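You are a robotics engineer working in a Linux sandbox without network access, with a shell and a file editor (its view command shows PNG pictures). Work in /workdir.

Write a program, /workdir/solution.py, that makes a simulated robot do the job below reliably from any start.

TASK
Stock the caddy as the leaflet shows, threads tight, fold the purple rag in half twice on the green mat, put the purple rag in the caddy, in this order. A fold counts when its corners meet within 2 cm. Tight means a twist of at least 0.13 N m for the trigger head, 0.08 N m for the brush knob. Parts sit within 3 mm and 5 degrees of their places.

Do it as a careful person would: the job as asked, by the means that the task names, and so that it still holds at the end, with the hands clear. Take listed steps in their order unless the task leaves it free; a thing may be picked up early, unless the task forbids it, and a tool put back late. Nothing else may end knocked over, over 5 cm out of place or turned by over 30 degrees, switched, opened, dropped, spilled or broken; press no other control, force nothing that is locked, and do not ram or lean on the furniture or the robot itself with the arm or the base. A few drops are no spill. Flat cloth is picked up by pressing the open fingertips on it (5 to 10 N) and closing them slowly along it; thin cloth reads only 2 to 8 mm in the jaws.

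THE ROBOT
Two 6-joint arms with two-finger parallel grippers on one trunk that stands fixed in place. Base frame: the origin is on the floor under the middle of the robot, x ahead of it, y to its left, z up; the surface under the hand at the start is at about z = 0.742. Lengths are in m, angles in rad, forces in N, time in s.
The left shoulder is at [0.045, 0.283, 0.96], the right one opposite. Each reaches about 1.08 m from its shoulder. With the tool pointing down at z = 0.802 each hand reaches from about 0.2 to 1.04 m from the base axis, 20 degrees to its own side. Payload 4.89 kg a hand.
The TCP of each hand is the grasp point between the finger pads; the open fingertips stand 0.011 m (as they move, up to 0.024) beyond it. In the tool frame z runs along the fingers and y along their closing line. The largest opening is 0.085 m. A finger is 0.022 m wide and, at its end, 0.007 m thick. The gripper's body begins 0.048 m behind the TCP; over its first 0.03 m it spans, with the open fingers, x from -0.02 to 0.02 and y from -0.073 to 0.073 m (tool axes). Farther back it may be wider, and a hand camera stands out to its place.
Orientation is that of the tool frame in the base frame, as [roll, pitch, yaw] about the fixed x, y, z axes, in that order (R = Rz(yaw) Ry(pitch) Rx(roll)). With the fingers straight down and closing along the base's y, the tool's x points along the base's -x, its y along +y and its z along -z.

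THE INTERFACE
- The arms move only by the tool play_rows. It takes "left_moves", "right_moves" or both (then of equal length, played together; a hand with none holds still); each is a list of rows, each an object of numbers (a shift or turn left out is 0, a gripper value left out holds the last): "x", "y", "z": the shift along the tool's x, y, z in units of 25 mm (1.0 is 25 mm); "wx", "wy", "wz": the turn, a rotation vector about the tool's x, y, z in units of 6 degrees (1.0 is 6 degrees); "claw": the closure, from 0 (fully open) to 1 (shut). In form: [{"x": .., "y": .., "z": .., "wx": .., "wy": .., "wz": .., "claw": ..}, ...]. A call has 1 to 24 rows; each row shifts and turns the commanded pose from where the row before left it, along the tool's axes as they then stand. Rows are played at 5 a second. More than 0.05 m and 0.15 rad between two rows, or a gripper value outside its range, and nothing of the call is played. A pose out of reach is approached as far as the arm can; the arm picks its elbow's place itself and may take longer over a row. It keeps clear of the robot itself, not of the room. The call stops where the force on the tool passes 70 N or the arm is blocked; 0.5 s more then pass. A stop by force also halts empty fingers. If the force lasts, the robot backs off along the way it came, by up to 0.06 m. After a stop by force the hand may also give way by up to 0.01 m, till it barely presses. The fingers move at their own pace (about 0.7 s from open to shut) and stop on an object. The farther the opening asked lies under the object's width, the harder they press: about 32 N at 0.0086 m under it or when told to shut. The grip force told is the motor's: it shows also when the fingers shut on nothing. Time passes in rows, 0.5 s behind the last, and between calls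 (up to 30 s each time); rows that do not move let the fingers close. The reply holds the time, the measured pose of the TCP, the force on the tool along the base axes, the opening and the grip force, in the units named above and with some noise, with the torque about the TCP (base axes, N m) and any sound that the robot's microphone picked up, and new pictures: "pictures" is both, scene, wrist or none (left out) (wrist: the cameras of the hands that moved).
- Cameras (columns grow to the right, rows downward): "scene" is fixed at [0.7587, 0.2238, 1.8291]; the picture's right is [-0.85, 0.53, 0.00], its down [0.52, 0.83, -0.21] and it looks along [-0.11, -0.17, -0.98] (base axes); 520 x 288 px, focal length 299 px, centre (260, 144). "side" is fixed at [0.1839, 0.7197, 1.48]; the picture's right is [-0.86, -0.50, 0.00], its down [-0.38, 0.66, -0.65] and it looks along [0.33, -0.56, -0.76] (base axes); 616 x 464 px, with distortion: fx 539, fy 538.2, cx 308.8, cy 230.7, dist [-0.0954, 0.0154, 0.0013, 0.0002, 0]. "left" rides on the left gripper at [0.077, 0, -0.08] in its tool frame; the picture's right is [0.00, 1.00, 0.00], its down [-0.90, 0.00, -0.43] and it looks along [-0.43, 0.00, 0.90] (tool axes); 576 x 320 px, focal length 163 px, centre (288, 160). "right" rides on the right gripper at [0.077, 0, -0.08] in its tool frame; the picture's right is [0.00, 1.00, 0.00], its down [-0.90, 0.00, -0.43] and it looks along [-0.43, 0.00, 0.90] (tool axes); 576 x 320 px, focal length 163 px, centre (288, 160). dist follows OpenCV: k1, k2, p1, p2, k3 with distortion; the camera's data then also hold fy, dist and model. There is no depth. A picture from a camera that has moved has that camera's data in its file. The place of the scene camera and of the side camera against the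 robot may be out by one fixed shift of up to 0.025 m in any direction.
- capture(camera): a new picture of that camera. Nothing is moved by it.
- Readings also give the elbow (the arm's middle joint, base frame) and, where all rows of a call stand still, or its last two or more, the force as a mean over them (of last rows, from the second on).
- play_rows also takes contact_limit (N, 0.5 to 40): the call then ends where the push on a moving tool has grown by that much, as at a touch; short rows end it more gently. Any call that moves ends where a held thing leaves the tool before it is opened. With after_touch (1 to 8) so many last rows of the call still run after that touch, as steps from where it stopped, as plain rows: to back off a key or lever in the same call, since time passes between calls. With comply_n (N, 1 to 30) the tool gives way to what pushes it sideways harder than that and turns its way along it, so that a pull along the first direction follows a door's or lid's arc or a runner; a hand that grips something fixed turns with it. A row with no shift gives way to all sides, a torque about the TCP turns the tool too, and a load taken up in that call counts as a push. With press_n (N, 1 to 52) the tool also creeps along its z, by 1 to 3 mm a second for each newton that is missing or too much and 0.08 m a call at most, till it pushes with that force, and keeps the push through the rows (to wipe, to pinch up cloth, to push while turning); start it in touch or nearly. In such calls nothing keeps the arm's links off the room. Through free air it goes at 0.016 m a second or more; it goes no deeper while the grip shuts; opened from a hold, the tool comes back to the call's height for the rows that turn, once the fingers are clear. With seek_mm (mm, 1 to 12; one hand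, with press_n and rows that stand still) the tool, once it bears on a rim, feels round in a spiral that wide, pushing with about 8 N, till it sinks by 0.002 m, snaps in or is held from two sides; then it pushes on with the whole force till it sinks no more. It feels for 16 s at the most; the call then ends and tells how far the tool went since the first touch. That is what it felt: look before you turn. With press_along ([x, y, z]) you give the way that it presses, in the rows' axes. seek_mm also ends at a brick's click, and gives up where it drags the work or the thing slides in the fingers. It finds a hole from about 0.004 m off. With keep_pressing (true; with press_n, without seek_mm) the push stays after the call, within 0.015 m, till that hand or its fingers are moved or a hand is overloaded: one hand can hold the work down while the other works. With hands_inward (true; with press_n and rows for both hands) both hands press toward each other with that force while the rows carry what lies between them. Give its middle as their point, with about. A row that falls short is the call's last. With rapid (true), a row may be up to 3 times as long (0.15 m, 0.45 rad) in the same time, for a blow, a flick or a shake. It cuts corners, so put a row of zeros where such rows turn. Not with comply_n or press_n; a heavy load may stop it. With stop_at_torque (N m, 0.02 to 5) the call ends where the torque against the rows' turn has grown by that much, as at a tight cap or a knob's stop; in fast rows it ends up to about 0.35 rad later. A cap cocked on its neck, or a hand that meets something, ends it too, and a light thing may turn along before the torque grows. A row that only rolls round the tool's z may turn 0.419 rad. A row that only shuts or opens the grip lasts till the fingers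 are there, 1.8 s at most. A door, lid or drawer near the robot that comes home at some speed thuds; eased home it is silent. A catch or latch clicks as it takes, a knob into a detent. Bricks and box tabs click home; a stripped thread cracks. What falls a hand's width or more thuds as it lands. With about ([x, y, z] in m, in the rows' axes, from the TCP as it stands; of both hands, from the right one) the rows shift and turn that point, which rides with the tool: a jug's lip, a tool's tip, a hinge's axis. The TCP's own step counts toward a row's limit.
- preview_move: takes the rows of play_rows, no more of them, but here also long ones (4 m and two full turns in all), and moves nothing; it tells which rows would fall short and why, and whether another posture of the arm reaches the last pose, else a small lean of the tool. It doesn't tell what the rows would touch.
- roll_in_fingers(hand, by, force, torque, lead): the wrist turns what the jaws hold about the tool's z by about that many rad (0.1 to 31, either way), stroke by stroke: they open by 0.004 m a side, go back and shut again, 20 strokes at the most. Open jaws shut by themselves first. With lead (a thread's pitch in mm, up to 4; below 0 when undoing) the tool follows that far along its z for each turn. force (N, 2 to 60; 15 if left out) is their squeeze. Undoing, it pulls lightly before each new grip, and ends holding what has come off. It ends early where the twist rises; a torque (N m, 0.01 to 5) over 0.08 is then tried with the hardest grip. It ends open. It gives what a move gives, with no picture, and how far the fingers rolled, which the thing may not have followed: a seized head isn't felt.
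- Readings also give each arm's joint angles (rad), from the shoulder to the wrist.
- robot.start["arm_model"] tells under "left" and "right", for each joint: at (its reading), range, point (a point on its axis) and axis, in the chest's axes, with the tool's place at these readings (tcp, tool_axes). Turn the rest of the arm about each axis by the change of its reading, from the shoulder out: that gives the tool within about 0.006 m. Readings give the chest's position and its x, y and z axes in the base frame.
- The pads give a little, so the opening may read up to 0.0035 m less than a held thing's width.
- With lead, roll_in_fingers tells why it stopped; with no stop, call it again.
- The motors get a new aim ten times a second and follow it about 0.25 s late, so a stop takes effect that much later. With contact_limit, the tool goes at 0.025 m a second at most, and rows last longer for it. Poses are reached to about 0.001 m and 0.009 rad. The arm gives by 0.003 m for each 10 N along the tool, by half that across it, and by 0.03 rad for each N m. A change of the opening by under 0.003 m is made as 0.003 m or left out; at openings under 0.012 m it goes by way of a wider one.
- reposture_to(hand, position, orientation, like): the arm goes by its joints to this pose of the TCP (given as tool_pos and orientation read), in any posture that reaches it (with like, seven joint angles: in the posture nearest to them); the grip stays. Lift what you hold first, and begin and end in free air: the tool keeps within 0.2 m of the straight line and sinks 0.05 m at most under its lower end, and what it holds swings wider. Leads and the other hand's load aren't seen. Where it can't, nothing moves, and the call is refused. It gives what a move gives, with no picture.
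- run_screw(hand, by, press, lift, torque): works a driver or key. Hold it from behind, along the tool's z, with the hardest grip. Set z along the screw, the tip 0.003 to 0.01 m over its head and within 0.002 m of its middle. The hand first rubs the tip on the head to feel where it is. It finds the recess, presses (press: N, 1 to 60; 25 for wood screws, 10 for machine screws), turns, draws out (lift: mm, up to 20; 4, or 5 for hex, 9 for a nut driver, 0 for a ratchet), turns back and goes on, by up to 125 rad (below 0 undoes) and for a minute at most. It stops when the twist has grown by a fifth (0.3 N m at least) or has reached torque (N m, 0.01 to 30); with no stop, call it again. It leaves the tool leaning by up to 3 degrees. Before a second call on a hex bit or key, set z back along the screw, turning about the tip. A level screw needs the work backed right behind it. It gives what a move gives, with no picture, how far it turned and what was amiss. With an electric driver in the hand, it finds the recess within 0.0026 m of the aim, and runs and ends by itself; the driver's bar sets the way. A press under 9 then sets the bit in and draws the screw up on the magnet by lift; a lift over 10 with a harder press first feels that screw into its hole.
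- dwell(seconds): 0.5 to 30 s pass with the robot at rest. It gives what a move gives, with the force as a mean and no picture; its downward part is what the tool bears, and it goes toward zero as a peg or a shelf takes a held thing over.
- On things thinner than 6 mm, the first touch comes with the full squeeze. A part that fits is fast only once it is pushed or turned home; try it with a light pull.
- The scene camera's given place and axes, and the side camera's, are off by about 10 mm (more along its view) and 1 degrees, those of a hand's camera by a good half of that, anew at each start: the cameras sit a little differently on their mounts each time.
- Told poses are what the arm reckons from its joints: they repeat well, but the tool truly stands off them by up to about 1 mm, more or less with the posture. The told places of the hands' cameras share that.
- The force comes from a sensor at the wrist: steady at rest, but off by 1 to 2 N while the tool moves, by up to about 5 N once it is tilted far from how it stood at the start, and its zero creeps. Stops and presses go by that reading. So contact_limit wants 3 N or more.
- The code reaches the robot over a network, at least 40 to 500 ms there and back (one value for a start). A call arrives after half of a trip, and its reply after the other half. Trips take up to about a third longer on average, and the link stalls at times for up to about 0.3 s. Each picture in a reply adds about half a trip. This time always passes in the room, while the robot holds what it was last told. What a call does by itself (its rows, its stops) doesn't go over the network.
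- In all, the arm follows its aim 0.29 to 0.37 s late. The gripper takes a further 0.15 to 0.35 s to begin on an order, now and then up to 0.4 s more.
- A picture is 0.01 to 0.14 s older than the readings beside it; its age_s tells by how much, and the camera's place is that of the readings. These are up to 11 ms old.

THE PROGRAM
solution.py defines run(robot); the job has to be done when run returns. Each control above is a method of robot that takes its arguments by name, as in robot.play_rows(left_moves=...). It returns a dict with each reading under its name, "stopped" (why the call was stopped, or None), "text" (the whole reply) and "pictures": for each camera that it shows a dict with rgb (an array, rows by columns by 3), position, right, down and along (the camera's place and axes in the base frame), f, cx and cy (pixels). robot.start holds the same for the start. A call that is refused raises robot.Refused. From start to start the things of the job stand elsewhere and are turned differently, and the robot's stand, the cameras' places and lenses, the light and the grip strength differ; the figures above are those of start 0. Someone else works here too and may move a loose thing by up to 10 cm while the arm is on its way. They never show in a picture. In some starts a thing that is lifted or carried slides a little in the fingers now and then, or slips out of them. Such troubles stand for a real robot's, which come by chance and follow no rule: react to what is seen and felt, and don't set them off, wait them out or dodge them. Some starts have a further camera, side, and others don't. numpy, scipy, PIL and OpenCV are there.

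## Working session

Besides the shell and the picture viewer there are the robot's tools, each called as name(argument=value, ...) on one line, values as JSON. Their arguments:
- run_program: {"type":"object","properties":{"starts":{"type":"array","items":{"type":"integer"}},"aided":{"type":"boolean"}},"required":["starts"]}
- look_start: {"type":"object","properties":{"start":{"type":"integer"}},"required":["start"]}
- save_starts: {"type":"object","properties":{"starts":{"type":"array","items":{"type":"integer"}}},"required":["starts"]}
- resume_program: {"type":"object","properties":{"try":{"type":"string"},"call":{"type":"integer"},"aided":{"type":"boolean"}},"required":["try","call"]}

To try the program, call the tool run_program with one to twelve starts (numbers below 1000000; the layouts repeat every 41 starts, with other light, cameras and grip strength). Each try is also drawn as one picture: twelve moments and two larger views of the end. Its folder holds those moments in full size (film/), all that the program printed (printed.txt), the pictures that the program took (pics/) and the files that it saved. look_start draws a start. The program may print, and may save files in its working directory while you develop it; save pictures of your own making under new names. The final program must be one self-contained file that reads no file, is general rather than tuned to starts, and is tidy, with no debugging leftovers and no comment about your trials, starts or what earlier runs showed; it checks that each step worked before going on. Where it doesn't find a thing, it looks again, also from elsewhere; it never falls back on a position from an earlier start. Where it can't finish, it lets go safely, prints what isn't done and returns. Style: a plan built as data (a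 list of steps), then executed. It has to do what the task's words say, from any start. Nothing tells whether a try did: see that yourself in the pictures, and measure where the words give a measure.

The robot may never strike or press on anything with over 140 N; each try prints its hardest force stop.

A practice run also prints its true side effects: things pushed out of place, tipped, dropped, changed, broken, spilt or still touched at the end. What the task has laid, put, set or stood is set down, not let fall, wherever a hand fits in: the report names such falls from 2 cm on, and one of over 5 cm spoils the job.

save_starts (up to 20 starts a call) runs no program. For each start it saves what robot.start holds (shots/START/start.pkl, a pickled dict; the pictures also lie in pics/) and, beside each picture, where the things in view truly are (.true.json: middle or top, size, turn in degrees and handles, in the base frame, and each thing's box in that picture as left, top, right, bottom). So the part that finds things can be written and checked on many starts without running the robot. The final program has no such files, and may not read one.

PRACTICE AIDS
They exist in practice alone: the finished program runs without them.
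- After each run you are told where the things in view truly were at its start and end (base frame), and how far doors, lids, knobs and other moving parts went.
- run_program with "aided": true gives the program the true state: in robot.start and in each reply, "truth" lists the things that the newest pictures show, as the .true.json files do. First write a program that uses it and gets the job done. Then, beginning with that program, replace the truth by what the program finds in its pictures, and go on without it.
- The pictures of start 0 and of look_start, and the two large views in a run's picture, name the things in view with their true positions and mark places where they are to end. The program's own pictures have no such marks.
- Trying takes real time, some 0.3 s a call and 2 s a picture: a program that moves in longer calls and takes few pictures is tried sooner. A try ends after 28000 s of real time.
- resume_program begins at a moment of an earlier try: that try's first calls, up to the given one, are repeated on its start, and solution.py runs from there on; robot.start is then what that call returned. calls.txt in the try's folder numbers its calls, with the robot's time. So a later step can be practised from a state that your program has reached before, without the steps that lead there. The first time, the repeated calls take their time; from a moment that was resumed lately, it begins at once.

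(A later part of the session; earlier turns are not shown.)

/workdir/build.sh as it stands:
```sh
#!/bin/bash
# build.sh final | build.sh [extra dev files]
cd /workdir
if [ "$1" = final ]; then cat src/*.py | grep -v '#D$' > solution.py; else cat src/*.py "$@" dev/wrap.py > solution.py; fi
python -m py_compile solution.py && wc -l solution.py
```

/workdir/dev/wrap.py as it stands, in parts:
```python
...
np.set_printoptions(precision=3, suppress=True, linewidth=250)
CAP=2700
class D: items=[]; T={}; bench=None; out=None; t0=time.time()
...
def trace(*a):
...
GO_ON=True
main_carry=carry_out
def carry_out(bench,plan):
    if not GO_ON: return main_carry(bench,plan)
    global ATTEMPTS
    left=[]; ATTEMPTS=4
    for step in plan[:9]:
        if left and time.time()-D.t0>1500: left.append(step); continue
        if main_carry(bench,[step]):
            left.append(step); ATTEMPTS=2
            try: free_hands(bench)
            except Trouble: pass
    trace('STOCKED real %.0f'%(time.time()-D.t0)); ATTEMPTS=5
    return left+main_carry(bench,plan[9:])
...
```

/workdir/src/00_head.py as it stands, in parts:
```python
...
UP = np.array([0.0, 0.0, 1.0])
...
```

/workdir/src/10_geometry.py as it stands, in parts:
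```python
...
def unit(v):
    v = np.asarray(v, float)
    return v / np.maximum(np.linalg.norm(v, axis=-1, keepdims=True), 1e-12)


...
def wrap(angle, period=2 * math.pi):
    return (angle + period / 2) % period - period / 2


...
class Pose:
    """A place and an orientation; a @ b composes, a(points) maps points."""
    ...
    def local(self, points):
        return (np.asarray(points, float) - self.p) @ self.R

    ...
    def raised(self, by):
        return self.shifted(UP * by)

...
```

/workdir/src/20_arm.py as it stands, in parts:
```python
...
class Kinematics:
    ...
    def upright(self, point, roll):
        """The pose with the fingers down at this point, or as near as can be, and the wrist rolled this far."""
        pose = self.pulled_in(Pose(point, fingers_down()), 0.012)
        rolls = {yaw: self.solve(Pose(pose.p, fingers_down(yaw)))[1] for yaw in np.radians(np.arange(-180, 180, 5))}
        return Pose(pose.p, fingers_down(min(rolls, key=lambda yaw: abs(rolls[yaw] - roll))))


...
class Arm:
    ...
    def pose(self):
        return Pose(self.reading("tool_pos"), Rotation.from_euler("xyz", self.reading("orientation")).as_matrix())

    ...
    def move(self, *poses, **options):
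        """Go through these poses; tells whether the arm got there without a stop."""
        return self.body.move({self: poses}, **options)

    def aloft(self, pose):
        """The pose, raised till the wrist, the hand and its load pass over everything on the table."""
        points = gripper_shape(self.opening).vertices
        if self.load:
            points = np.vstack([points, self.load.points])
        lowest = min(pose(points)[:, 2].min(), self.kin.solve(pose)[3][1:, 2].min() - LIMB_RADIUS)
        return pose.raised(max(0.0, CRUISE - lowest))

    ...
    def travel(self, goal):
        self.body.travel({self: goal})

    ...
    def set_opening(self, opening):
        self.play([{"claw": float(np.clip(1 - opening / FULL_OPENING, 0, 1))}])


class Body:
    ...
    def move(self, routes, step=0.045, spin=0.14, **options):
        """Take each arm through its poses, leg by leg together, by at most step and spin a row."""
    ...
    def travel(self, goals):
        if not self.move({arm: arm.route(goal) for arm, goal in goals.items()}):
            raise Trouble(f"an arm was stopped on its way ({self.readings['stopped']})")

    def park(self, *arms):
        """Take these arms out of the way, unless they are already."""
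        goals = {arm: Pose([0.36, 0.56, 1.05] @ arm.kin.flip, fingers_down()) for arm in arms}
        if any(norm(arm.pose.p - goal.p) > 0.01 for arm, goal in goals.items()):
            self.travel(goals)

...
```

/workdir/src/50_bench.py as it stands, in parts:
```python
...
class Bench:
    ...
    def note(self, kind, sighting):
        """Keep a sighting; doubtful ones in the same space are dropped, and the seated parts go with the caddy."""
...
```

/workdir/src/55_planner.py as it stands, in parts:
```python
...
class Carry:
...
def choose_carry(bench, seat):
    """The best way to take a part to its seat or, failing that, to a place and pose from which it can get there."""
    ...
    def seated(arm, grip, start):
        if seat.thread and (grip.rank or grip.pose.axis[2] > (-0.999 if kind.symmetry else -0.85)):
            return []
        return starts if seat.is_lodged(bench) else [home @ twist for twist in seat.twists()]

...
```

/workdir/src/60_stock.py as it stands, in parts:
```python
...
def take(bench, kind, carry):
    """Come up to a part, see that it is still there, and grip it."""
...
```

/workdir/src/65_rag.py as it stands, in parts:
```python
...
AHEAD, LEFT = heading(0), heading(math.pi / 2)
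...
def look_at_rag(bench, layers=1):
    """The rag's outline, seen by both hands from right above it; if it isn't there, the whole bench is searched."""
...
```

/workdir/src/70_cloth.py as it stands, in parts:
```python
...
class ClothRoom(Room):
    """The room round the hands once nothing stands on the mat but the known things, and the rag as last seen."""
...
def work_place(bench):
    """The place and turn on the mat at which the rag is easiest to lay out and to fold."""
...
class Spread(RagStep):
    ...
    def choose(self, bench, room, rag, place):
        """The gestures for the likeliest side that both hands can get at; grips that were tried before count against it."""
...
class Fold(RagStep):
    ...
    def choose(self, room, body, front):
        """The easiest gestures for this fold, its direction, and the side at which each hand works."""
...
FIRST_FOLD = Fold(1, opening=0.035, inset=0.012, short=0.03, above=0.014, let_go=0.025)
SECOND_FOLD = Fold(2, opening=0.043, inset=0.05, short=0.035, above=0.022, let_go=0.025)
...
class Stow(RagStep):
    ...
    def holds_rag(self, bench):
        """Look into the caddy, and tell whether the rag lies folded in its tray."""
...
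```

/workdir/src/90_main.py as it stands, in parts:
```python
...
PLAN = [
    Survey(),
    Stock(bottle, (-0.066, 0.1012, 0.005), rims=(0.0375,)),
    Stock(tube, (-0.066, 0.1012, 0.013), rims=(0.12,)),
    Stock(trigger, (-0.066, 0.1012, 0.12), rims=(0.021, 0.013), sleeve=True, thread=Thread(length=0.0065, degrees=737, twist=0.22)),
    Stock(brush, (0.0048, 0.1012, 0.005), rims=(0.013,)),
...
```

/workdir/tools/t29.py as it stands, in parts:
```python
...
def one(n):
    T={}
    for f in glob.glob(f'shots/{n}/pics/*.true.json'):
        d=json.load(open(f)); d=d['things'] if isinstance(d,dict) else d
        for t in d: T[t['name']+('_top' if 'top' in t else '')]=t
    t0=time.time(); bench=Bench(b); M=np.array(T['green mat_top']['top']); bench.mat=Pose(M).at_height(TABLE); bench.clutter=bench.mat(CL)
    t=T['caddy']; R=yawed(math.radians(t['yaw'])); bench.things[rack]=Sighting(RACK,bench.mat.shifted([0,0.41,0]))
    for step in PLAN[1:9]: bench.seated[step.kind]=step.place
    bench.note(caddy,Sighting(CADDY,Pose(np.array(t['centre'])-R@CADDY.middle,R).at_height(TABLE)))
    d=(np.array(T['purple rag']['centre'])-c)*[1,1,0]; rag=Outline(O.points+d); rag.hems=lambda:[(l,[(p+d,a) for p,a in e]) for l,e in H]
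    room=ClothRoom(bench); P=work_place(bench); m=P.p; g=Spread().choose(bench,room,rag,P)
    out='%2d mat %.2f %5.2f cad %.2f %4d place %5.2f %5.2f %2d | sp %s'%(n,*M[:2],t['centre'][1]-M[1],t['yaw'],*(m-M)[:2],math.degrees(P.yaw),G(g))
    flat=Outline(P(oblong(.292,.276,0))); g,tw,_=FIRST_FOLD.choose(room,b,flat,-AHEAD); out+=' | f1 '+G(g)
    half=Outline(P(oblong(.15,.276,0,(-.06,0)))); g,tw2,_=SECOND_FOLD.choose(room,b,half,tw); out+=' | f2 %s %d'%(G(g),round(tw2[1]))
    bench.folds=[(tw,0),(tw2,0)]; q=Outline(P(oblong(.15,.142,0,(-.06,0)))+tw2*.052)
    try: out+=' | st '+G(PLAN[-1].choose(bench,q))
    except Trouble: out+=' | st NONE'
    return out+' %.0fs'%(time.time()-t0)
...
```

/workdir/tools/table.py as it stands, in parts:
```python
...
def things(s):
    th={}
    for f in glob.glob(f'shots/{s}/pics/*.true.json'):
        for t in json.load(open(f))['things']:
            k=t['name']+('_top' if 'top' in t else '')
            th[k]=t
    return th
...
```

```bash
cd /workdir; cat src/55_planner.py src/60_stock.py
```

```text
# ---------------------------------------------------------------- choosing grips

STEEPEST = math.radians(62)
RELEASE = 0.008


class Room:
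    """The obstacles round a hand, as points; each is drawn down to the table, since the hand comes from above."""

    def __init__(self, bench, kind=None):
        points = np.vstack([thing.pose(thing.shape.surface) for thing in bench.others(kind)])
        points = np.vstack([points - UP * down for down in np.arange(0, 0.2, 0.012)])
        points = points[points[:, 2] > TABLE]
        self.known = points[np.unique(np.rint(points / [0.003, 0.003, 0.008]), axis=0, return_index=True)[1]]
        self.kind, self.clutter, self.mat, self.misses = kind, bench.clutter, bench.mat, bench.misses
        self.tree = cKDTree(np.vstack([self.known, self.clutter]))

    def admits(self, arm, tool, rise):
        """Whether the arm reaches this pose of the tool, and one so much higher, with its links clear of everything."""
        return (arm.kin.reaches(tool) and arm.kin.reaches(tool.raised(rise))
                and self.tree.query(arm.kin.limbs(tool), distance_upper_bound=0.1)[0].min() > LIMB_RADIUS)

    def gaps(self, pose, opening):
        """How far each piece of the hand stays from the known things, and from the clutter."""
        hand = gripper_shape(opening)
        low, high = hand.vertices.min(0) - 0.025, hand.vertices.max(0) + 0.025
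        for points in (self.known, self.clutter):
            local = pose.local(points)
            local = local[((local > low) & (local < high)).all(1)]
            yield np.array([solid.gap(local) for solid in hand.solids])

    def cost(self, arm, pose, grip, opening, rise):
        """How awkward a grip is with the thing at this pose, and the way up from there; infinite if it can't be had."""
        tool = pose @ grip.pose
        slant = math.pi - tool.tilt
        if slant > STEEPEST or tool(gripper_shape(grip.width).vertices)[:, 2].min() < TABLE + 1.5 * MM:
            return math.inf
        if not self.admits(arm, tool, rise):
            return math.inf
        known, clutter = self.gaps(tool, opening)
        if known.min() < MM:
            return math.inf
        cost = (1 / (1 + np.maximum(np.r_[known, clutter], 0) / 0.006) ** 2).sum() - 300 * np.minimum(clutter, 0).sum()
        cost += 2 * sum(norm(miss.p - tool.p) < 0.02 and miss.axis @ tool.axis > 0.98 for miss in self.misses)
        for back in (0.03, 0.06) if slant > 0.3 else ():
            known, clutter = self.gaps(tool.shifted(-back * tool.axis), opening)
            cost += 200 * np.maximum(0.004 - np.r_[known, clutter], 0).max()
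        # Near the end of its reach the arm can't rise straight.
        for lift in (0.07, 0.1, 0.13, 0.16, 0.19):
            above = arm.kin.pulled_in(tool.raised(lift))
            drawn = (above.p - tool.p) * [1, 1, 0]
            if norm(drawn) > 0.002:
                points = pose.raised(lift).shifted(drawn).local(self.known)
                if min(*next(self.gaps(above, opening)), *(solid.gap(points) for solid in self.kind.shape.solids)) < 0.003:
                    return math.inf
                cost += 10 * norm(drawn)
        return cost + 1.5 * slant ** 2 + 0.02 * arm.kin.solve(tool)[1] ** 2

    def easiest(self, arm, poses, grip, opening, rise=0.05):
        """Of these poses of the thing, the one at which the grip costs least: (cost, pose)."""
        return min(((self.cost(arm, pose, grip, opening, rise), pose) for pose in poses), key=lambda item: item[0])

    def clear_arc(self, arm, pose, grip, way):
        """How far the hand can turn the thing at this pose, clockwise (way 1) or back (way -1)."""
        for angle in np.arange(0.1, 6, 0.1):
            tool = pose.turned(yawed(-way * angle), pose.p) @ grip.pose
            if not self.admits(arm, tool, 0.0) or min(map(min, self.gaps(tool, grip.width + RELEASE + 0.002))) < 0.004:
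                break
        return angle - 0.1

    def free_spots(self, arms, count=3):
        """Places on the mat, within these arms' reach, that lie farthest from everything."""
        spots = self.mat(plan_grid(np.arange(-0.12, 0.15, 0.02), np.arange(-0.38, 0.39, 0.02), 0.0)).reshape(-1, 3)
        spots = np.array([spot for spot in spots if all(arm.kin.solve(Pose(spot + UP * 0.2, fingers_down()))[0] > 0.02 for arm in arms)])
        free = cKDTree(self.tree.data[:, :2]).query(spots[:, :2])[0]
        chosen = []
        for spot in spots[np.argsort(-free)]:
            if all(norm(spot - other) > 0.06 for other in chosen):
                chosen.append(spot)
        return [Pose(spot).at_height(TABLE) for spot in chosen[:count]]


@dataclass
class Carry:
    """A way to move a thing: by which arm and grip, from which pose to which, and whether that is its seat."""
    cost: float
    arm: Arm
    grip: Grip
    start: Pose
    end: Pose
    home: bool


def levelled(kind, pose):
    """The same pose of a round thing, turned about its axis so that its y lies level."""
    if kind.symmetry or pose.tilt < 0.05:
        return pose
    y = unit(np.cross(UP, pose.axis))
    return Pose(pose.p, np.c_[np.cross(y, pose.axis), y, pose.axis])


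def resting(kind, spot, R):
    """The thing with this orientation on a spot of the table, turned every way about the vertical."""
    shape = kind.shape
    pose = Pose(spot.p - R @ shape.middle, R).at_height(TABLE - (shape.vertices @ R[2]).min())
    return [pose.turned(yawed(yaw), spot.p) for yaw in np.radians(np.arange(0, 360, 20))]


def choose_carry(bench, seat):
    """The best way to take a part to its seat or, failing that, to a place and pose from which it can get there."""
    kind, room = seat.kind, Room(bench, seat.kind)
    starts = [levelled(kind, bench.things[kind].pose) @ twist for twist in kind.alike()]
    picks = []
    for arm, grip in itertools.product(bench.body.arms, kind.grips):
        cost, start = room.easiest(arm, starts, grip, grip.opening)
        picks += [(cost + 0.3 * grip.rank, arm, grip, start)] if cost < math.inf else []
    picks.sort(key=lambda pick: pick[0])
    home = bench.things[caddy].pose @ seat.place

    def seated(arm, grip, start):
        if seat.thread and (grip.rank or grip.pose.axis[2] > (-0.999 if kind.symmetry else -0.85)):
            return []
        return starts if seat.is_lodged(bench) else [home @ twist for twist in seat.twists()]

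    @functools.cache
    def spots(arm):
        return room.free_spots({arm, bench.body.nearest(home.p)})

    def standing(arm, grip, start):
        return [pose for spot in spots(arm) for pose in resting(kind, spot, np.eye(3))] if kind is not tube else []

    def lying(arm, grip, start):
        up = min((sign * np.cross(UP, grip.pose.R[:, 1]) for sign in (-1, 1)), key=lambda up: up @ grip.pose.axis)
        R = start.R if abs(start.axis[2]) < 0.3 else np.array([UP, np.cross(up, UP), up])
        poses = [pose for spot in spots(arm) for pose in resting(kind, spot, R)]
        return [pose for pose in poses if can_stand_up(*np.r_[pose.p, turn_vector(pose.R)].round(4))]

    @functools.cache
    def can_stand_up(*place):
        """Whether a hand has an easy grip on the part, lying so, by which it can also hold it upright."""
        poses = [levelled(kind, Pose(place[:3], turn(place[3:]))) @ twist for twist in kind.alike(2)]
        return any(room.easiest(arm, poses, grip, grip.opening)[0] < 3.5
                   for grip in kind.grips if math.pi - grip.pose.tilt < STEEPEST for arm in bench.body.arms)

    for ends in (seated,) if seat.is_lodged(bench) else (seated, standing, lying):
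        best = None
        for cost, arm, grip, start in picks:
            if best and cost > best.cost or cost > picks[0][0] + 3:
                break
            poses = ends(arm, grip, start)
            if poses:
                more, end = room.easiest(arm, poses, grip, grip.width + RELEASE, seat.entry + 0.02 if ends is seated else 0.05)
                if ends is seated and seat.thread and more < math.inf:
                    stroke = sum(room.clear_arc(arm, end, grip, way) for way in (1, -1))
                    more += 4 / stroke if stroke > (math.pi if kind.symmetry else 0.6) else math.inf
                if cost + more < (best.cost if best else math.inf):
                    best = Carry(cost + more, arm, grip, start, end, ends is seated)
        if best:
            return best
    raise Trouble(f"no hand can get at the {kind.name}")


# ---------------------------------------------------------------- stocking the caddy

PICKS = 5
LAST_BIT = 1.0


@dataclass
class Thread:
    """A right-handed thread: its length, the turn in degrees that takes it home, and a twist at which it is surely tight."""
    length: float
    degrees: float
    twist: float


@dataclass
class Stock:
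    """A step of the leaflet: a part, and where its foot ends in the caddy.

    Rims are the heights above that end at which it can land if it is off its line, the highest first.
    A sleeve goes over its seat and not into it.
    """
    kind: Kind
    foot: tuple
    rims: tuple
    sleeve: bool = False
    thread: Thread = None

    def __str__(self):
        return f"{'screw on' if self.thread else 'put in'} the {self.kind.name}"

    @property
    def place(self):
        return Pose(self.foot)

    @property
    def entry(self):
        return self.rims[0]

    def twists(self):
        """The turns about its axis with which the part may be set in, so that it ends as the leaflet shows."""
        return [Pose(R=yawed(math.radians(self.thread.degrees))) @ twist if self.thread else twist for twist in self.kind.alike()]

    def is_lodged(self, bench):
        """Whether the part was last seen in its seat, or on its thread."""
        pose = (bench.things[caddy].pose @ self.place).inverse() @ bench.things[self.kind].pose
        return norm(pose.p[:2]) < 0.005 and pose.tilt < 0.12 and abs(pose.p[2]) < 0.004 + (self.thread.length if self.thread else 0.0)

    def do(self, bench):
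        bench.examine(self.kind)
        if self.thread or not self.is_lodged(bench):
            self.fit_in(bench)
        place = Pose(self.foot, yawed((bench.things[caddy].pose.inverse() @ bench.things[self.kind].pose).yaw))
        if not bench.is_seated(self.kind, place):
            raise Trouble(f"the {self.kind.name} isn't at its place")
        bench.seated[self.kind] = place

    def fit_in(self, bench):
        """Take the part to its seat, by way of the table where it has to be stood up or handed on, and drive it home."""
        for _ in range(PICKS):
            carry, lodged = choose_carry(bench, self), self.is_lodged(bench)
            trace("carry", carry)  #D
            arm = carry.arm
            if take(bench, self.kind, carry):
                if carry.home:
                    break
                set_down(bench, arm, carry.end)
            bench.examine(self.kind)
        else:
            raise Trouble(f"the {self.kind.name} doesn't come within reach of its place")
        if not lodged:
            insert(bench, arm, self, bring_over(bench, arm, self, carry.end))
        if self.thread:
            arm.load.origin = None
            tighten(bench, arm, self, carry.grip, lodged)
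        let_go(bench, arm)

    def recover(self, bench):
        """Put down what is still held, and see afresh where everything is."""
        free_hands(bench)
        bench.things.setdefault(self.kind, Sighting(self.kind.shape, bench.things[caddy].pose @ self.place))
        bench.take_stock(bench.tour())


def take(bench, kind, carry):
    """Come up to a part, see that it is still there, and grip it."""
    arm, grip = carry.arm, carry.grip
    bench.body.park(bench.body.other(arm))
    arm.set_opening(grip.opening)
    goal, known = carry.start @ grip.pose, bench.things[kind].pose
    overlap = carry.start(kind.shape.vertices)[:, 2].max() - goal(gripper_shape(grip.opening).vertices)[:, 2].min()
    before = arm.kin.pulled_in(goal.shifted(goal.axis * (overlap + 0.012) / goal.axis[2]))
    arm.travel(before)
    if not bench.shows(arm.look(), kind):
        if kind.gap(bench.examine(kind).pose, known) > 0.005:
            return False
        bench.body.park(bench.body.other(arm))
        arm.travel(before)
    asked = max(0.0, grip.width - kind.squeeze)
    least = max(grip.width - 0.005, asked + 0.0012)
    if arm.move(goal, step=0.005, contact_limit=6):
        arm.set_opening(asked)
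    trace("take", (goal.local(arm.pose.p) * 1000).round(1), arm.opening, grip.width)  #D
    if not least < arm.opening < grip.width + 0.003:
        bench.misses.append(goal)
        arm.set_opening(grip.opening)
        arm.move(before, step=0.02)
        return False
    held = grip.pose.inverse().shifted(-goal.local(arm.pose.p) * [1, 0, 1])
    arm.load = Load(kind.name, least - 0.0005, kind, held, carry.start)
    del bench.things[kind]
    return True


def let_go(bench, arm):
    """Note where the part is, open a little, and draw the fingers back along themselves."""
    kind = arm.load.kind
    bench.things[kind], arm.load = Sighting(kind.shape, arm.held), None
    arm.set_opening(arm.opening + RELEASE + 0.002)
    arm.move(arm.kin.pulled_in(arm.pose.shifted(-0.04 * arm.pose.axis)), step=0.02)


def set_down(bench, arm, end):
    """Set the held part down at this pose, till it is felt to rest there."""
    arm.travel(arm.holding(end.raised(0.018)))
    arm.move(arm.holding(end.raised(-0.008)), step=0.003, contact_limit=4)
    trace("set down at", round((arm.held.p[2] - end.p[2]) * 1000, 1))  #D
    let_go(bench, arm)


def free_hands(bench):
    """Put a held part back where it came from, or leave it on its thread; lay held cloth down."""
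    for arm in bench.body.arms:
        if arm.load and arm.load.origin:
            set_down(bench, arm, arm.load.origin)
        elif arm.load and arm.load.kind:
            let_go(bench, arm)
        elif arm.load:
            drape(bench, arm)


def bring_over(bench, arm, step, end):
    """Bring the held part over its seat, and see that the caddy hasn't moved; gives the part's pose when home."""
    place = bench.things[caddy].pose.inverse() @ end
    for _ in range(3):
        end = bench.things[caddy].pose @ place
        if not arm.kin.reaches(arm.holding(end.raised(step.entry + 0.016))):
            break
        arm.travel(arm.holding(end.raised(step.entry + 0.016)))
        view = arm.look()
        trace("in hand", arm)  #D
        if not bench.caddy_moved(view.without_load()):
            return end
    raise Trouble("the caddy has been moved")


def insert(bench, arm, step, end):
    """Lower the held part into its seat; where it lands on a rim, feel on which side, and try again a little off that."""
    thread = step.thread.length if step.thread else 0.0
    bottom, enough = end.p[2] + thread, min(step.rims[-1] - thread - 0.0015, 0.006)
    slow_at = np.array([thread, *step.rims]) + end.p[2]
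    random, down = np.random.default_rng(len(bench.misses)), (-arm.pose.R[2]).tolist()
    arm.rest(3)
    free_force, free_moment = arm.force, arm.moment
    for _ in range(16):
        heights = [arm.held.p[2]]
        while heights[-1] > bottom - 0.004:
            heights.append(heights[-1] - (0.0018 if abs(slow_at - heights[-1]).min() < 0.006 else 0.0045))
        arm.play(arm.rows([arm.pose.raised(height - heights[0]) for height in heights[1:]]), contact_limit=4)
        trace("  peck left %.1f" % ((arm.held.p[2] - bottom) * 1000), "at", (end.local(arm.held.p) * 1000).round(1)[:2])  #D
        if arm.held.p[2] - bottom < enough:
            return
        arm.rest(8, press_n=6, press_along=down)
        force = arm.force - free_force
        moment = arm.moment - free_moment - np.cross(arm.held.p - arm.pose.p, force)
        trace("     press left %.1f" % ((arm.held.p[2] - bottom) * 1000), force.round(1), "rim", (np.cross(UP, moment) / max(force[2], 1) @ end.R * 1000).round(0)[:2], arm.opening)  #D
        if force[2] > 2:
            aside = (0.0011 if step.sleeve else -0.0011) * unit(np.cross(UP, moment)) + 0.0004 * random.normal(size=3) * [1, 1, 0]
            arm.move(arm.pose.raised(0.004), arm.pose.raised(0.004).shifted(aside))
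    bench.misses.append(arm.pose)
    if step.kind.closed_end:
        # It may be meeting its seat with the closed end.
        arm.load.pose, arm.load.origin = (pose @ end_for_end(step.kind.shape) for pose in (arm.load.pose, arm.load.origin))
    raise Trouble(f"the {step.kind.name} doesn't go into its place")


def screwing(arm, angles):
    """The rows that turn the held part clockwise about the vertical, through these angles from where it is."""
    return arm.rows([arm.pose.turned(yawed(-angle), arm.held.p) for angle in angles])


def holds_against(arm, twist):
    """Turn on by small steps, and tell whether the part comes to hold against this twist, or nearly so while the fingers slide."""
    most, row = 0.0, screwing(arm, [0.0125])
    for _ in range(14):
        arm.play(row)
        most = max(most, (arm.moment - np.cross(arm.held.p - arm.pose.p, arm.force))[2])
        if most >= twist:
            break
    trace("    firm", _, most)  #D
    return most >= 0.78 * twist


def tighten(bench, arm, step, grip, begun):
    """Screw the held part down, stroke by stroke and slowly toward the end, till the twist tells that it is tight.

    Where that comes before the thread's whole turn, it has to come again at once with a new grip.
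    """
    thread, room, begin, tool = step.thread, Room(bench, step.kind), arm.held, arm.pose
    home = (bench.things[caddy].pose @ step.place).p[2]
    whole, down = math.radians(thread.degrees), (-tool.R[2]).tolist()
    ahead, behind = (room.clear_arc(arm, (tool @ grip.pose.inverse()).at_height(home), grip, way) for way in (1, -1))
    stroke = math.pi if step.kind.symmetry else min(ahead + behind, 4.0)
    trace("arc", ahead, behind)  #D
    if not 0.4 < stroke <= ahead + behind:
        raise Trouble(f"there is no room to turn the {step.kind.name}")
    angle, total, firm = 0.0, 0.0, False
    for _ in range(int((whole + 2 * math.pi) / stroke) + 7):
        before, angles = arm.pose, [0.0]
        while angles[-1] < ahead - angle:
            angles.append(min(ahead - angle, angles[-1] + (0.04 if begun or total + angles[-1] > whole - LAST_BIT else 0.14)))
        ran = len(angles) < 2 or arm.play(screwing(arm, angles[1:]), press_n=4, press_along=down, stop_at_torque=0.6 * thread.twist)
        trace("  stroke", ran, "total %.0f" % math.degrees(total + (before.yaw - arm.pose.yaw + 0.5) % (2 * math.pi) - 0.5), "z %.1f" % ((arm.held.p[2] - TABLE) * 1000), arm.force, arm.moment, arm.opening)  #D
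        firm, was_firm = (not ran or total > whole) and holds_against(arm, thread.twist), firm
        gone = (before.yaw - arm.pose.yaw + 0.5) % (2 * math.pi) - 0.5
        angle, total = angle + gone, total + gone
        if firm and (total > whole - 0.3 or was_firm and gone < 0.5):
            return
        if ran or firm:
            reached, angle = angle, angle - stroke * ran if step.kind.symmetry else ahead - stroke
            sunk = min(begin.p[2] - home, thread.length * total / whole)
            take_anew(arm, [tool.turned(yawed(-back), begin.p).raised(-sunk) for back in np.linspace(reached, angle, 5)[1:]])
    raise Trouble(f"the {step.kind.name} doesn't get tight")


def take_anew(arm, way):
    """Open, go back this way for a new stroke, and grip again; the fingers pass over a part that isn't round."""
    load, part, arm.load = arm.load, arm.held, None
    lift = 0.03 if load.kind.symmetry else 0.0
    arm.set_opening(arm.opening + RELEASE + 0.002)
    arm.move(*(pose.raised(lift) for pose in (arm.pose, *way)))
    if lift and not arm.move(way[-1], step=0.005, contact_limit=8):
        raise Trouble(f"the fingers didn't get round the {load.name}")
    arm.set_opening(0)
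    load.pose, arm.load = Pose(load.pose.p, arm.pose.R.T @ part.R), load
```

```bash
cd /workdir; export OMP_NUM_THREADS=1 OPENBLAS_NUM_THREADS=1
python - <<'E'
s=open('tools/t29.py').read()
s=s.replace("room=ClothRoom(bench); P=work_place(bench)","bench.rag=rag; room=ClothRoom(bench); P=work_place(bench)")
s=s.replace("g,tw,_=FIRST_FOLD.choose(room,b,flat,-AHEAD)","room.rag=flat; g,tw,_=FIRST_FOLD.choose(room,b,-AHEAD)")
s=s.replace("g,tw2,_=SECOND_FOLD.choose(room,b,half,tw)","room.rag=half; g,tw2,_=SECOND_FOLD.choose(room,b,tw)")
s=s.replace("    try: out+=' | st '","    bench.rag=q\n    try: out+=' | st '")
open('tools/t29.py','w').write(s)
s=open('dev/wrap.py').read()
s=s.replace("CAP=2700","CAP=3400").replace("[-900:]","[-300:]")
open('dev/wrap.py','w').write(s)
E
head -20 tools/rv.py; time timeout 550 python tools/t29.py 2>&1 | cut -c1-200
```

```text
exec(open('tools/load.py').read())
def trace(*a): pass
KINDS={k.name:k for k in (caddy,rack,*PARTS)}
NAMES={'bottle':'square bottle','brush':'seat brush'}
def rlog(run,which=None):
    """views of a dev run; each with .load .things .truth; mounts = last ones"""
    run=run if run.startswith('runs/') else 'runs/'+run
    d=pickle.load(open(f'{run}/log.pkl','rb')); r=Rb(); r.start=d['start']; b=Body(r); out={}
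    for e in d['items']: getattr(b,e['side']).mount=Pose(*e['mount'])
    for i,e in enumerate(d['items']):
        if which is not None and not (which(i,e) if callable(which) else i in which or i<2): continue
        b.readings.update(e['readings']); pic=e['pic']; pic['rgb']=cv2.imdecode(pic['jpg'],1)
        v=View(pic,getattr(b,e['side'])); v.rgb=pic['rgb']; v.truth=e['truth']; v.n=i; v.item=e; v.opening=v.arm.opening
        v.load=e['load'] and Sighting(KINDS[e['load'][0]].shape,v.tool@Pose(*e['load'][1:]))
        v.things={KINDS[k]:Sighting(KINDS[k].shape,Pose(*p)) for k,p in e['things'].items()}; v.mat=e['mat'] and Pose(*e['mat']); out[i]=v
    b.clutter=d.get('clutter'); return b,out
def truepose(v):
    n=v.item['load'][0]; t=v.truth[NAMES.get(n,n)]; return Sighting(v.load.shape,v.load.pose.shifted(t['centre']-v.load.middle))
def label(im,text): cv2.putText(im,text,(3,12),0,.45,(255,255,255)); return im
if __name__=='__main__':
 0 mat 0.60  0.04 cad 0.19  -97 place  0.03 -0.16  0 | sp l0/5~0 r0/5~0 | f1 l0/0~0 r0/0~0 | f2 r0/0~0 1 | st r0/0~0 r0/12~0 7s
 1 mat 0.65 -0.01 cad 0.22  111 place -0.01 -0.18  0 | sp l0/5~0 r0/5~0 | f1 l0/6~0 r0/0~0 | f2 r0/0~0 1 | st l0/0~0 l0/12~0 8s
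 2 mat 0.60 -0.01 cad 0.23  -94 place  0.03 -0.12  0 | sp l0/5~0 r0/5~0 | f1 l0/0~0 r0/0~0 | f2 r0/0~0 1 | st r0/0~0 r0/12~0 7s
 3 mat 0.60 -0.01 cad 0.22   -4 place  0.03 -0.16  0 | sp l0/5~0 r0/5~0 | f1 l0/6~0 r0/0~0 | f2 r0/0~0 1 | st l0/0~0 l0/12~0 8s
 4 mat 0.65 -0.06 cad 0.21   -8 place -0.01 -0.12  0 | sp l-90/5~6 r0/5~0 | f1 l0/6~0 r0/0~0 | f2 r0/0~0 1 | st l0/0~0 l0/12~0 5s
 5 mat 0.75 -0.11 cad 0.15  -90 place  0.00 -0.28  0 | sp NONE | f1 NONE | f2 r0/0~0 1 | st r0/0~0 r0/12~0 6s
 6 mat 0.70 -0.01 cad 0.24  -90 place -0.04 -0.10  0 | sp l0/5~0 r0/5~0 | f1 l0/0~0 r0/0~0 | f2 r0/0~0 1 | st l0/0~0 l0/12~0 7s
 7 mat 0.60 -0.01 cad 0.24  -90 place  0.03 -0.10  0 | sp l0/5~0 r0/5~0 | f1 l0/0~0 r0/0~0 | f2 r0/0~0 1 | st r0/0~0 r0/12~0 6s
 8 mat 0.60 -0.06 cad 0.24  -90 place  0.03 -0.10  0 | sp l0/5~0 r0/5~0 | f1 l0/6~0 r0/0~0 | f2 r0/0~0 1 | st r0/0~0 r0/12~0 6s
 9 mat 0.75 -0.01 cad 0.24  -90 place -0.04 -0.10  0 | sp l-90/7~8 r0/5~0 | f1 l0/0~0 r0/0~0 | f2 r0/0~0 1 | st l0/0~0 l0/12~0 6s
10 mat 0.60  0.09 cad 0.25  -90 place  0.03 -0.10  0 | sp l0/5~0 r0/5~0 | f1 l0/6~0 r0/0~0 | f2 r0/0~0 1 | st l0/0~0 l0/12~0 6s
11 mat 0.70 -0.06 cad 0.25   89 place -0.04 -0.12  0 | sp l-90/11~11 r0/5~0 | f1 l0/6~0 r0/0~0 | f2 r0/0~3 1 | st l180/0~2 l180/12~2 7s
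12 mat 0.55 -0.01 cad 0.24  -75 place  0.03 -0.06  0 | sp l0/5~0 r0/5~0 | f1 l0/6~0 r0/0~0 | f2 r0/0~0 1 | st l0/0~0 l0/12~0 7s
13 mat 0.55  0.04 cad 0.21 -174 place  0.03 -0.12  0 | sp l0/5~0 r0/5~0 | f1 l180/6~2 r0/0~0 | f2 r0/0~0 -1 | st r0/0~0 r0/12~0 5s
14 mat 0.55 -0.01 cad 0.22 -102 place  0.03 -0.08  0 | sp l0/5~0 r0/5~0 | f1 l0/6~0 r0/0~0 | f2 r0/0~0 1 | st r0/0~0 r0/12~0 7s
15 mat 0.65 -0.01 cad 0.20  -68 place -0.01 -0.18  0 | sp l0/5~0 r0/5~0 | f1 l0/6~0 r0/0~0 | f2 r0/0~0 1 | st l0/0~0 l0/12~0 5s
16 mat 0.75 -0.06 cad 0.24  -90 place -0.04 -0.06  0 | sp NONE | f1 l180/0~2 r0/0~0 | f2 r0/0~0 1 | st l0/0~0 l0/12~0 5s
17 mat 0.65 -0.01 cad 0.15  -88 place -0.01 -0.18  0 | sp l0/5~0 r0/5~0 | f1 l0/6~0 r0/0~0 | f2 r0/0~0 1 | st r0/0~0 r0/12~0 5s
18 mat 0.55  0.04 cad 0.22  114 place  0.03 -0.14  0 | sp l0/5~0 r0/5~0 | f1 l180/0~2 r0/0~1 | f2 r0/0~3 1 | st l0/0~0 l0/12~0 7s
19 mat 0.75 -0.01 cad 0.22  176 place -0.04 -0.10  0 | sp NONE | f1 l180/0~2 r0/0~0 | f2 r0/0~0 -1 | st l0/0~0 l0/12~0 5s
20 mat 0.65  0.04 cad 0.18  -87 place -0.01 -0.16  0 | sp l0/5~0 r0/5~0 | f1 l0/0~0 r0/0~0 | f2 r0/0~0 1 | st r0/0~0 r0/12~0 7s
21 mat 0.70 -0.06 cad 0.24  -97 place -0.04 -0.10  0 | sp l-90/11~11 r0/5~0 | f1 l0/6~0 r0/0~0 | f2 r0/0~0 1 | st l0/0~0 l0/12~0 8s
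22 mat 0.65  0.09 cad 0.21 -114 place -0.01 -0.18  0 | sp l0/5~0 r0/5~0 | f1 l0/6~0 r0/0~0 | f2 r0/0~0 1 | st l0/0~0 l0/12~0 8s
23 mat 0.70 -0.06 cad 0.22 -105 place -0.04 -0.16  0 | sp l-90/11~11 r0/5~0 | f1 l0/8~3 r0/0~0 | f2 r0/0~0 1 | st r0/0~0 r0/12~0 6s
24 mat 0.65 -0.01 cad 0.24  -90 place -0.01 -0.10  0 | sp l-90/5~6 r0/5~0 | f1 l0/0~0 r0/0~0 | f2 r0/0~0 1 | st r0/0~0 r0/12~0 10s
25 mat 0.70 -0.01 cad 0.22 -167 place -0.04 -0.18  0 | sp NONE | f1 l0/6~0 r0/0~0 | f2 r0/0~0 1 | st l0/0~0 l0/12~0 6s
26 mat 0.65 -0.11 cad 0.24  -90 place -0.01 -0.10  0 | sp l-90/11~11 r0/5~0 | f1 l0/6~0 r0/0~0 | f2 r0/0~0 1 | st r0/0~0 r0/12~0 7s
27 mat 0.65 -0.01 cad 0.20  175 place -0.01 -0.18  0 | sp l0/5~0 r0/5~0 | f1 l0/6~0 r0/0~0 | f2 r0/0~0 1 | st l0/0~0 l0/12~0 6s
28 mat 0.70  0.09 cad 0.25  -90 place -0.04 -0.10  0 | sp l0/5~0 r0/5~0 | f1 l0/6~0 r0/0~0 | f2 r0/0~0 1 | st l0/0~0 l0/12~0 7s
29 mat 0.65 -0.01 cad 0.24  -90 place -0.01 -0.10  0 | sp l0/5~0 r0/5~0 | f1 l0/0~0 r0/0~0 | f2 r0/0~0 1 | st r0/0~0 r0/12~0 8s
30 mat 0.60  0.09 cad 0.22 -174 place  0.03 -0.18  0 | sp l0/5~0 r0/5~0 | f1 l0/6~0 r0/0~0 | f2 r0/0~0 1 | st l0/0~0 l0/12~0 7s
31 mat 0.65 -0.06 cad 0.24  -90 place -0.01 -0.10  0 | sp l0/5~0 r0/5~0 | f1 l0/6~0 r0/0~0 | f2 r0/0~0 1 | st r0/0~0 r0/12~0 9s
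32 mat 0.70  0.04 cad 0.23  -69 place -0.04 -0.16  0 | sp l-90/5~6 r0/5~0 | f1 l0/0~0 r0/0~0 | f2 r0/0~0 1 | st l0/0~0 l0/12~0 6s
33 mat 0.70 -0.11 cad 0.21 -108 place -0.00 -0.18 20 | sp NONE | f1 l0/8~3 r0/6~0 | f2 r0/0~0 1 | st l0/0~0 l0/12~0 6s
34 mat 0.60 -0.01 cad 0.21   11 place  0.03 -0.16  0 | sp l0/5~0 r0/5~0 | f1 l0/6~0 r0/0~0 | f2 r0/0~0 1 | st l0/0~0 l0/12~0 5s
35 mat 0.60  0.04 cad 0.22   79 place  0.03 -0.14  0 | sp l0/5~0 r0/5~0 | f1 l0/0~0 r0/0~0 | f2 r0/0~0 1 | st l180/0~2 l180/12~2 7s
36 mat 0.65 -0.01 cad 0.21  107 place -0.01 -0.18  0 | sp l-90/5~6 r0/5~0 | f1 l0/6~0 r0/0~0 | f2 r0/0~0 1 | st l0/0~0 l0/12~0 6s
37 mat 0.60 -0.06 cad 0.20    1 place  0.03 -0.12  0 | sp l0/5~0 r0/5~0 | f1 l0/6~0 r0/0~0 | f2 r0/0~0 1 | st l0/0~0 l0/12~0 6s
38 mat 0.60 -0.06 cad 0.20  -65 place  0.03 -0.12  0 | sp l-90/5~6 r0/5~0 | f1 l0/6~0 r0/0~0 | f2 r0/0~0 1 | st r0/0~0 r0/12~0 6s
39 mat 0.60 -0.01 cad 0.24  -90 place  0.03 -0.10  0 | sp l0/5~0 r0/5~0 | f1 l0/0~0 r0/0~0 | f2 r0/0~0 1 | st r0/0~0 r0/12~0 9s
40 mat 0.60  0.09 cad 0.25  -90 place  0.03 -0.10  0 | sp l0/5~0 r0/5~0 | f1 l0/6~0 r0/0~0 | f2 r0/0~0 1 | st l0/0~0 l0/12~0 8s
real	2m18.704s
user	4m32.003s
sys	0m0.266s
```

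```bash
cd /workdir; cat > dev/x1.py <<'E'


class Clear:
    def __str__(self): return "clear"
    def recover(self,bench):
        for arm in bench.body.arms: arm.load=None
    def do(self,bench):
        for step in STOCK:
            kind=step.kind
            if kind in bench.things and bench.mat.local(bench.things[kind].middle)[1]<0.14:
                for _ in range(2):
                    c=choose_carry(bench,step)
                    if take(bench,kind,c):
                        c.arm.travel(c.arm.aloft(Pose([0.3,0.7,1.0]@c.arm.kin.flip,c.arm.pose.R))); c.arm.load=None; c.arm.set_opening(0.085); break
        for step in STOCK: bench.seated[step.kind]=step.place
        bench.note(caddy,bench.things[caddy])
class Pat:
    def __init__(self,tray): self.tray=tray
    def __str__(self): return "pat"
    def recover(self,bench): pass
    def do(self,bench):
        C=np.array(D.T['purple rag']['own_corners']); m=np.array(D.T['purple rag']['centre']); top=C[C[:,2].argmax()]
        p=top+unit((m-top)*[1,1,0])*0.018; arm=bench.body.right; bench.body.park(bench.body.left); arm.set_opening(0)
        g=arm.kin.upright(p+UP*(0.024+0.012),0); arm.travel(g); arm.move(g.raised(-0.04),step=0.004,contact_limit=6); arm.move(g.raised(0.04),step=0.02); arm.set_opening(0.05)
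        if self.tray: PLAN[-1].holds_rag(bench)
        else: look_at_rag(bench,4)
STOCK=PLAN[1:9]; CLOTH=PLAN[9:]
def dev_plan(bench):
    left=main_carry(bench,[PLAN[0],Clear()])
    for lap in range(2):
        trace('LAP',lap,'real %.0f'%(time.time()-D.t0))
        left=main_carry(bench,CLOTH)
        if left or time.time()-D.t0>900: break
        if lap==0: main_carry(bench,[Pat(True)])
    return left
E
python - <<'E'
s=open('/workdir/dev/wrap.py').read()
s=s.replace("    if not GO_ON: return main_carry(bench,plan)","    if 'dev_plan' in globals():\n        globals()['CAP']=1300; return dev_plan(bench)\n    if not GO_ON: return main_carry(bench,plan)")
open('/workdir/dev/wrap.py','w').write(s)
E
./build.sh dev/x1.py; cat tools/cg.sh
```

```text
2414 solution.py
#!/bin/bash
# compact cloth log: cg.sh run [n] [skip]
awk '/===== spread/{f=1} f' runs/$1/dev.txt | grep -v "check\|found\| hem \|=====\|slack" | sed 's/  */ /g; s/^ *[0-9]* #[0-9]* //; s/d01,12,23,30,02,13 //; s/area [0-9.]* //; s/, / /g; s/\. / /g; s/\.\]/]/g; s/\[ /[/g; s/lean/ln/g; s/\(pinch [lr]\)[a-z]*/\1/; s/\(dz [-0-9.]*\) .*/\1/; s/\(\.[0-9][0-9]\)[0-9]\{5,\}/\1/; s/ 0.742//; s/true-seen.*//; s/; the commanded.*//' | awk '{v=$1; $1=""; if($0!=last && $0!=last2){ if($2=="rag"||$2=="spread"||$2=="fold"||$2=="stow"||$2=="TROUBLE") printf "\n%s%s",v,$0; else printf " |%s",$0}; last2=last; last=$0} END{print ""}' | sed 's/measures/m/g; s/\[292 276\] [0-9.]*//; s/| m \[[0-9 ]*\] *\(|\|$\)/\1/' | tail -n +$((${3:-0}+2)) | head -${2:-30} | cut -c1-210
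```

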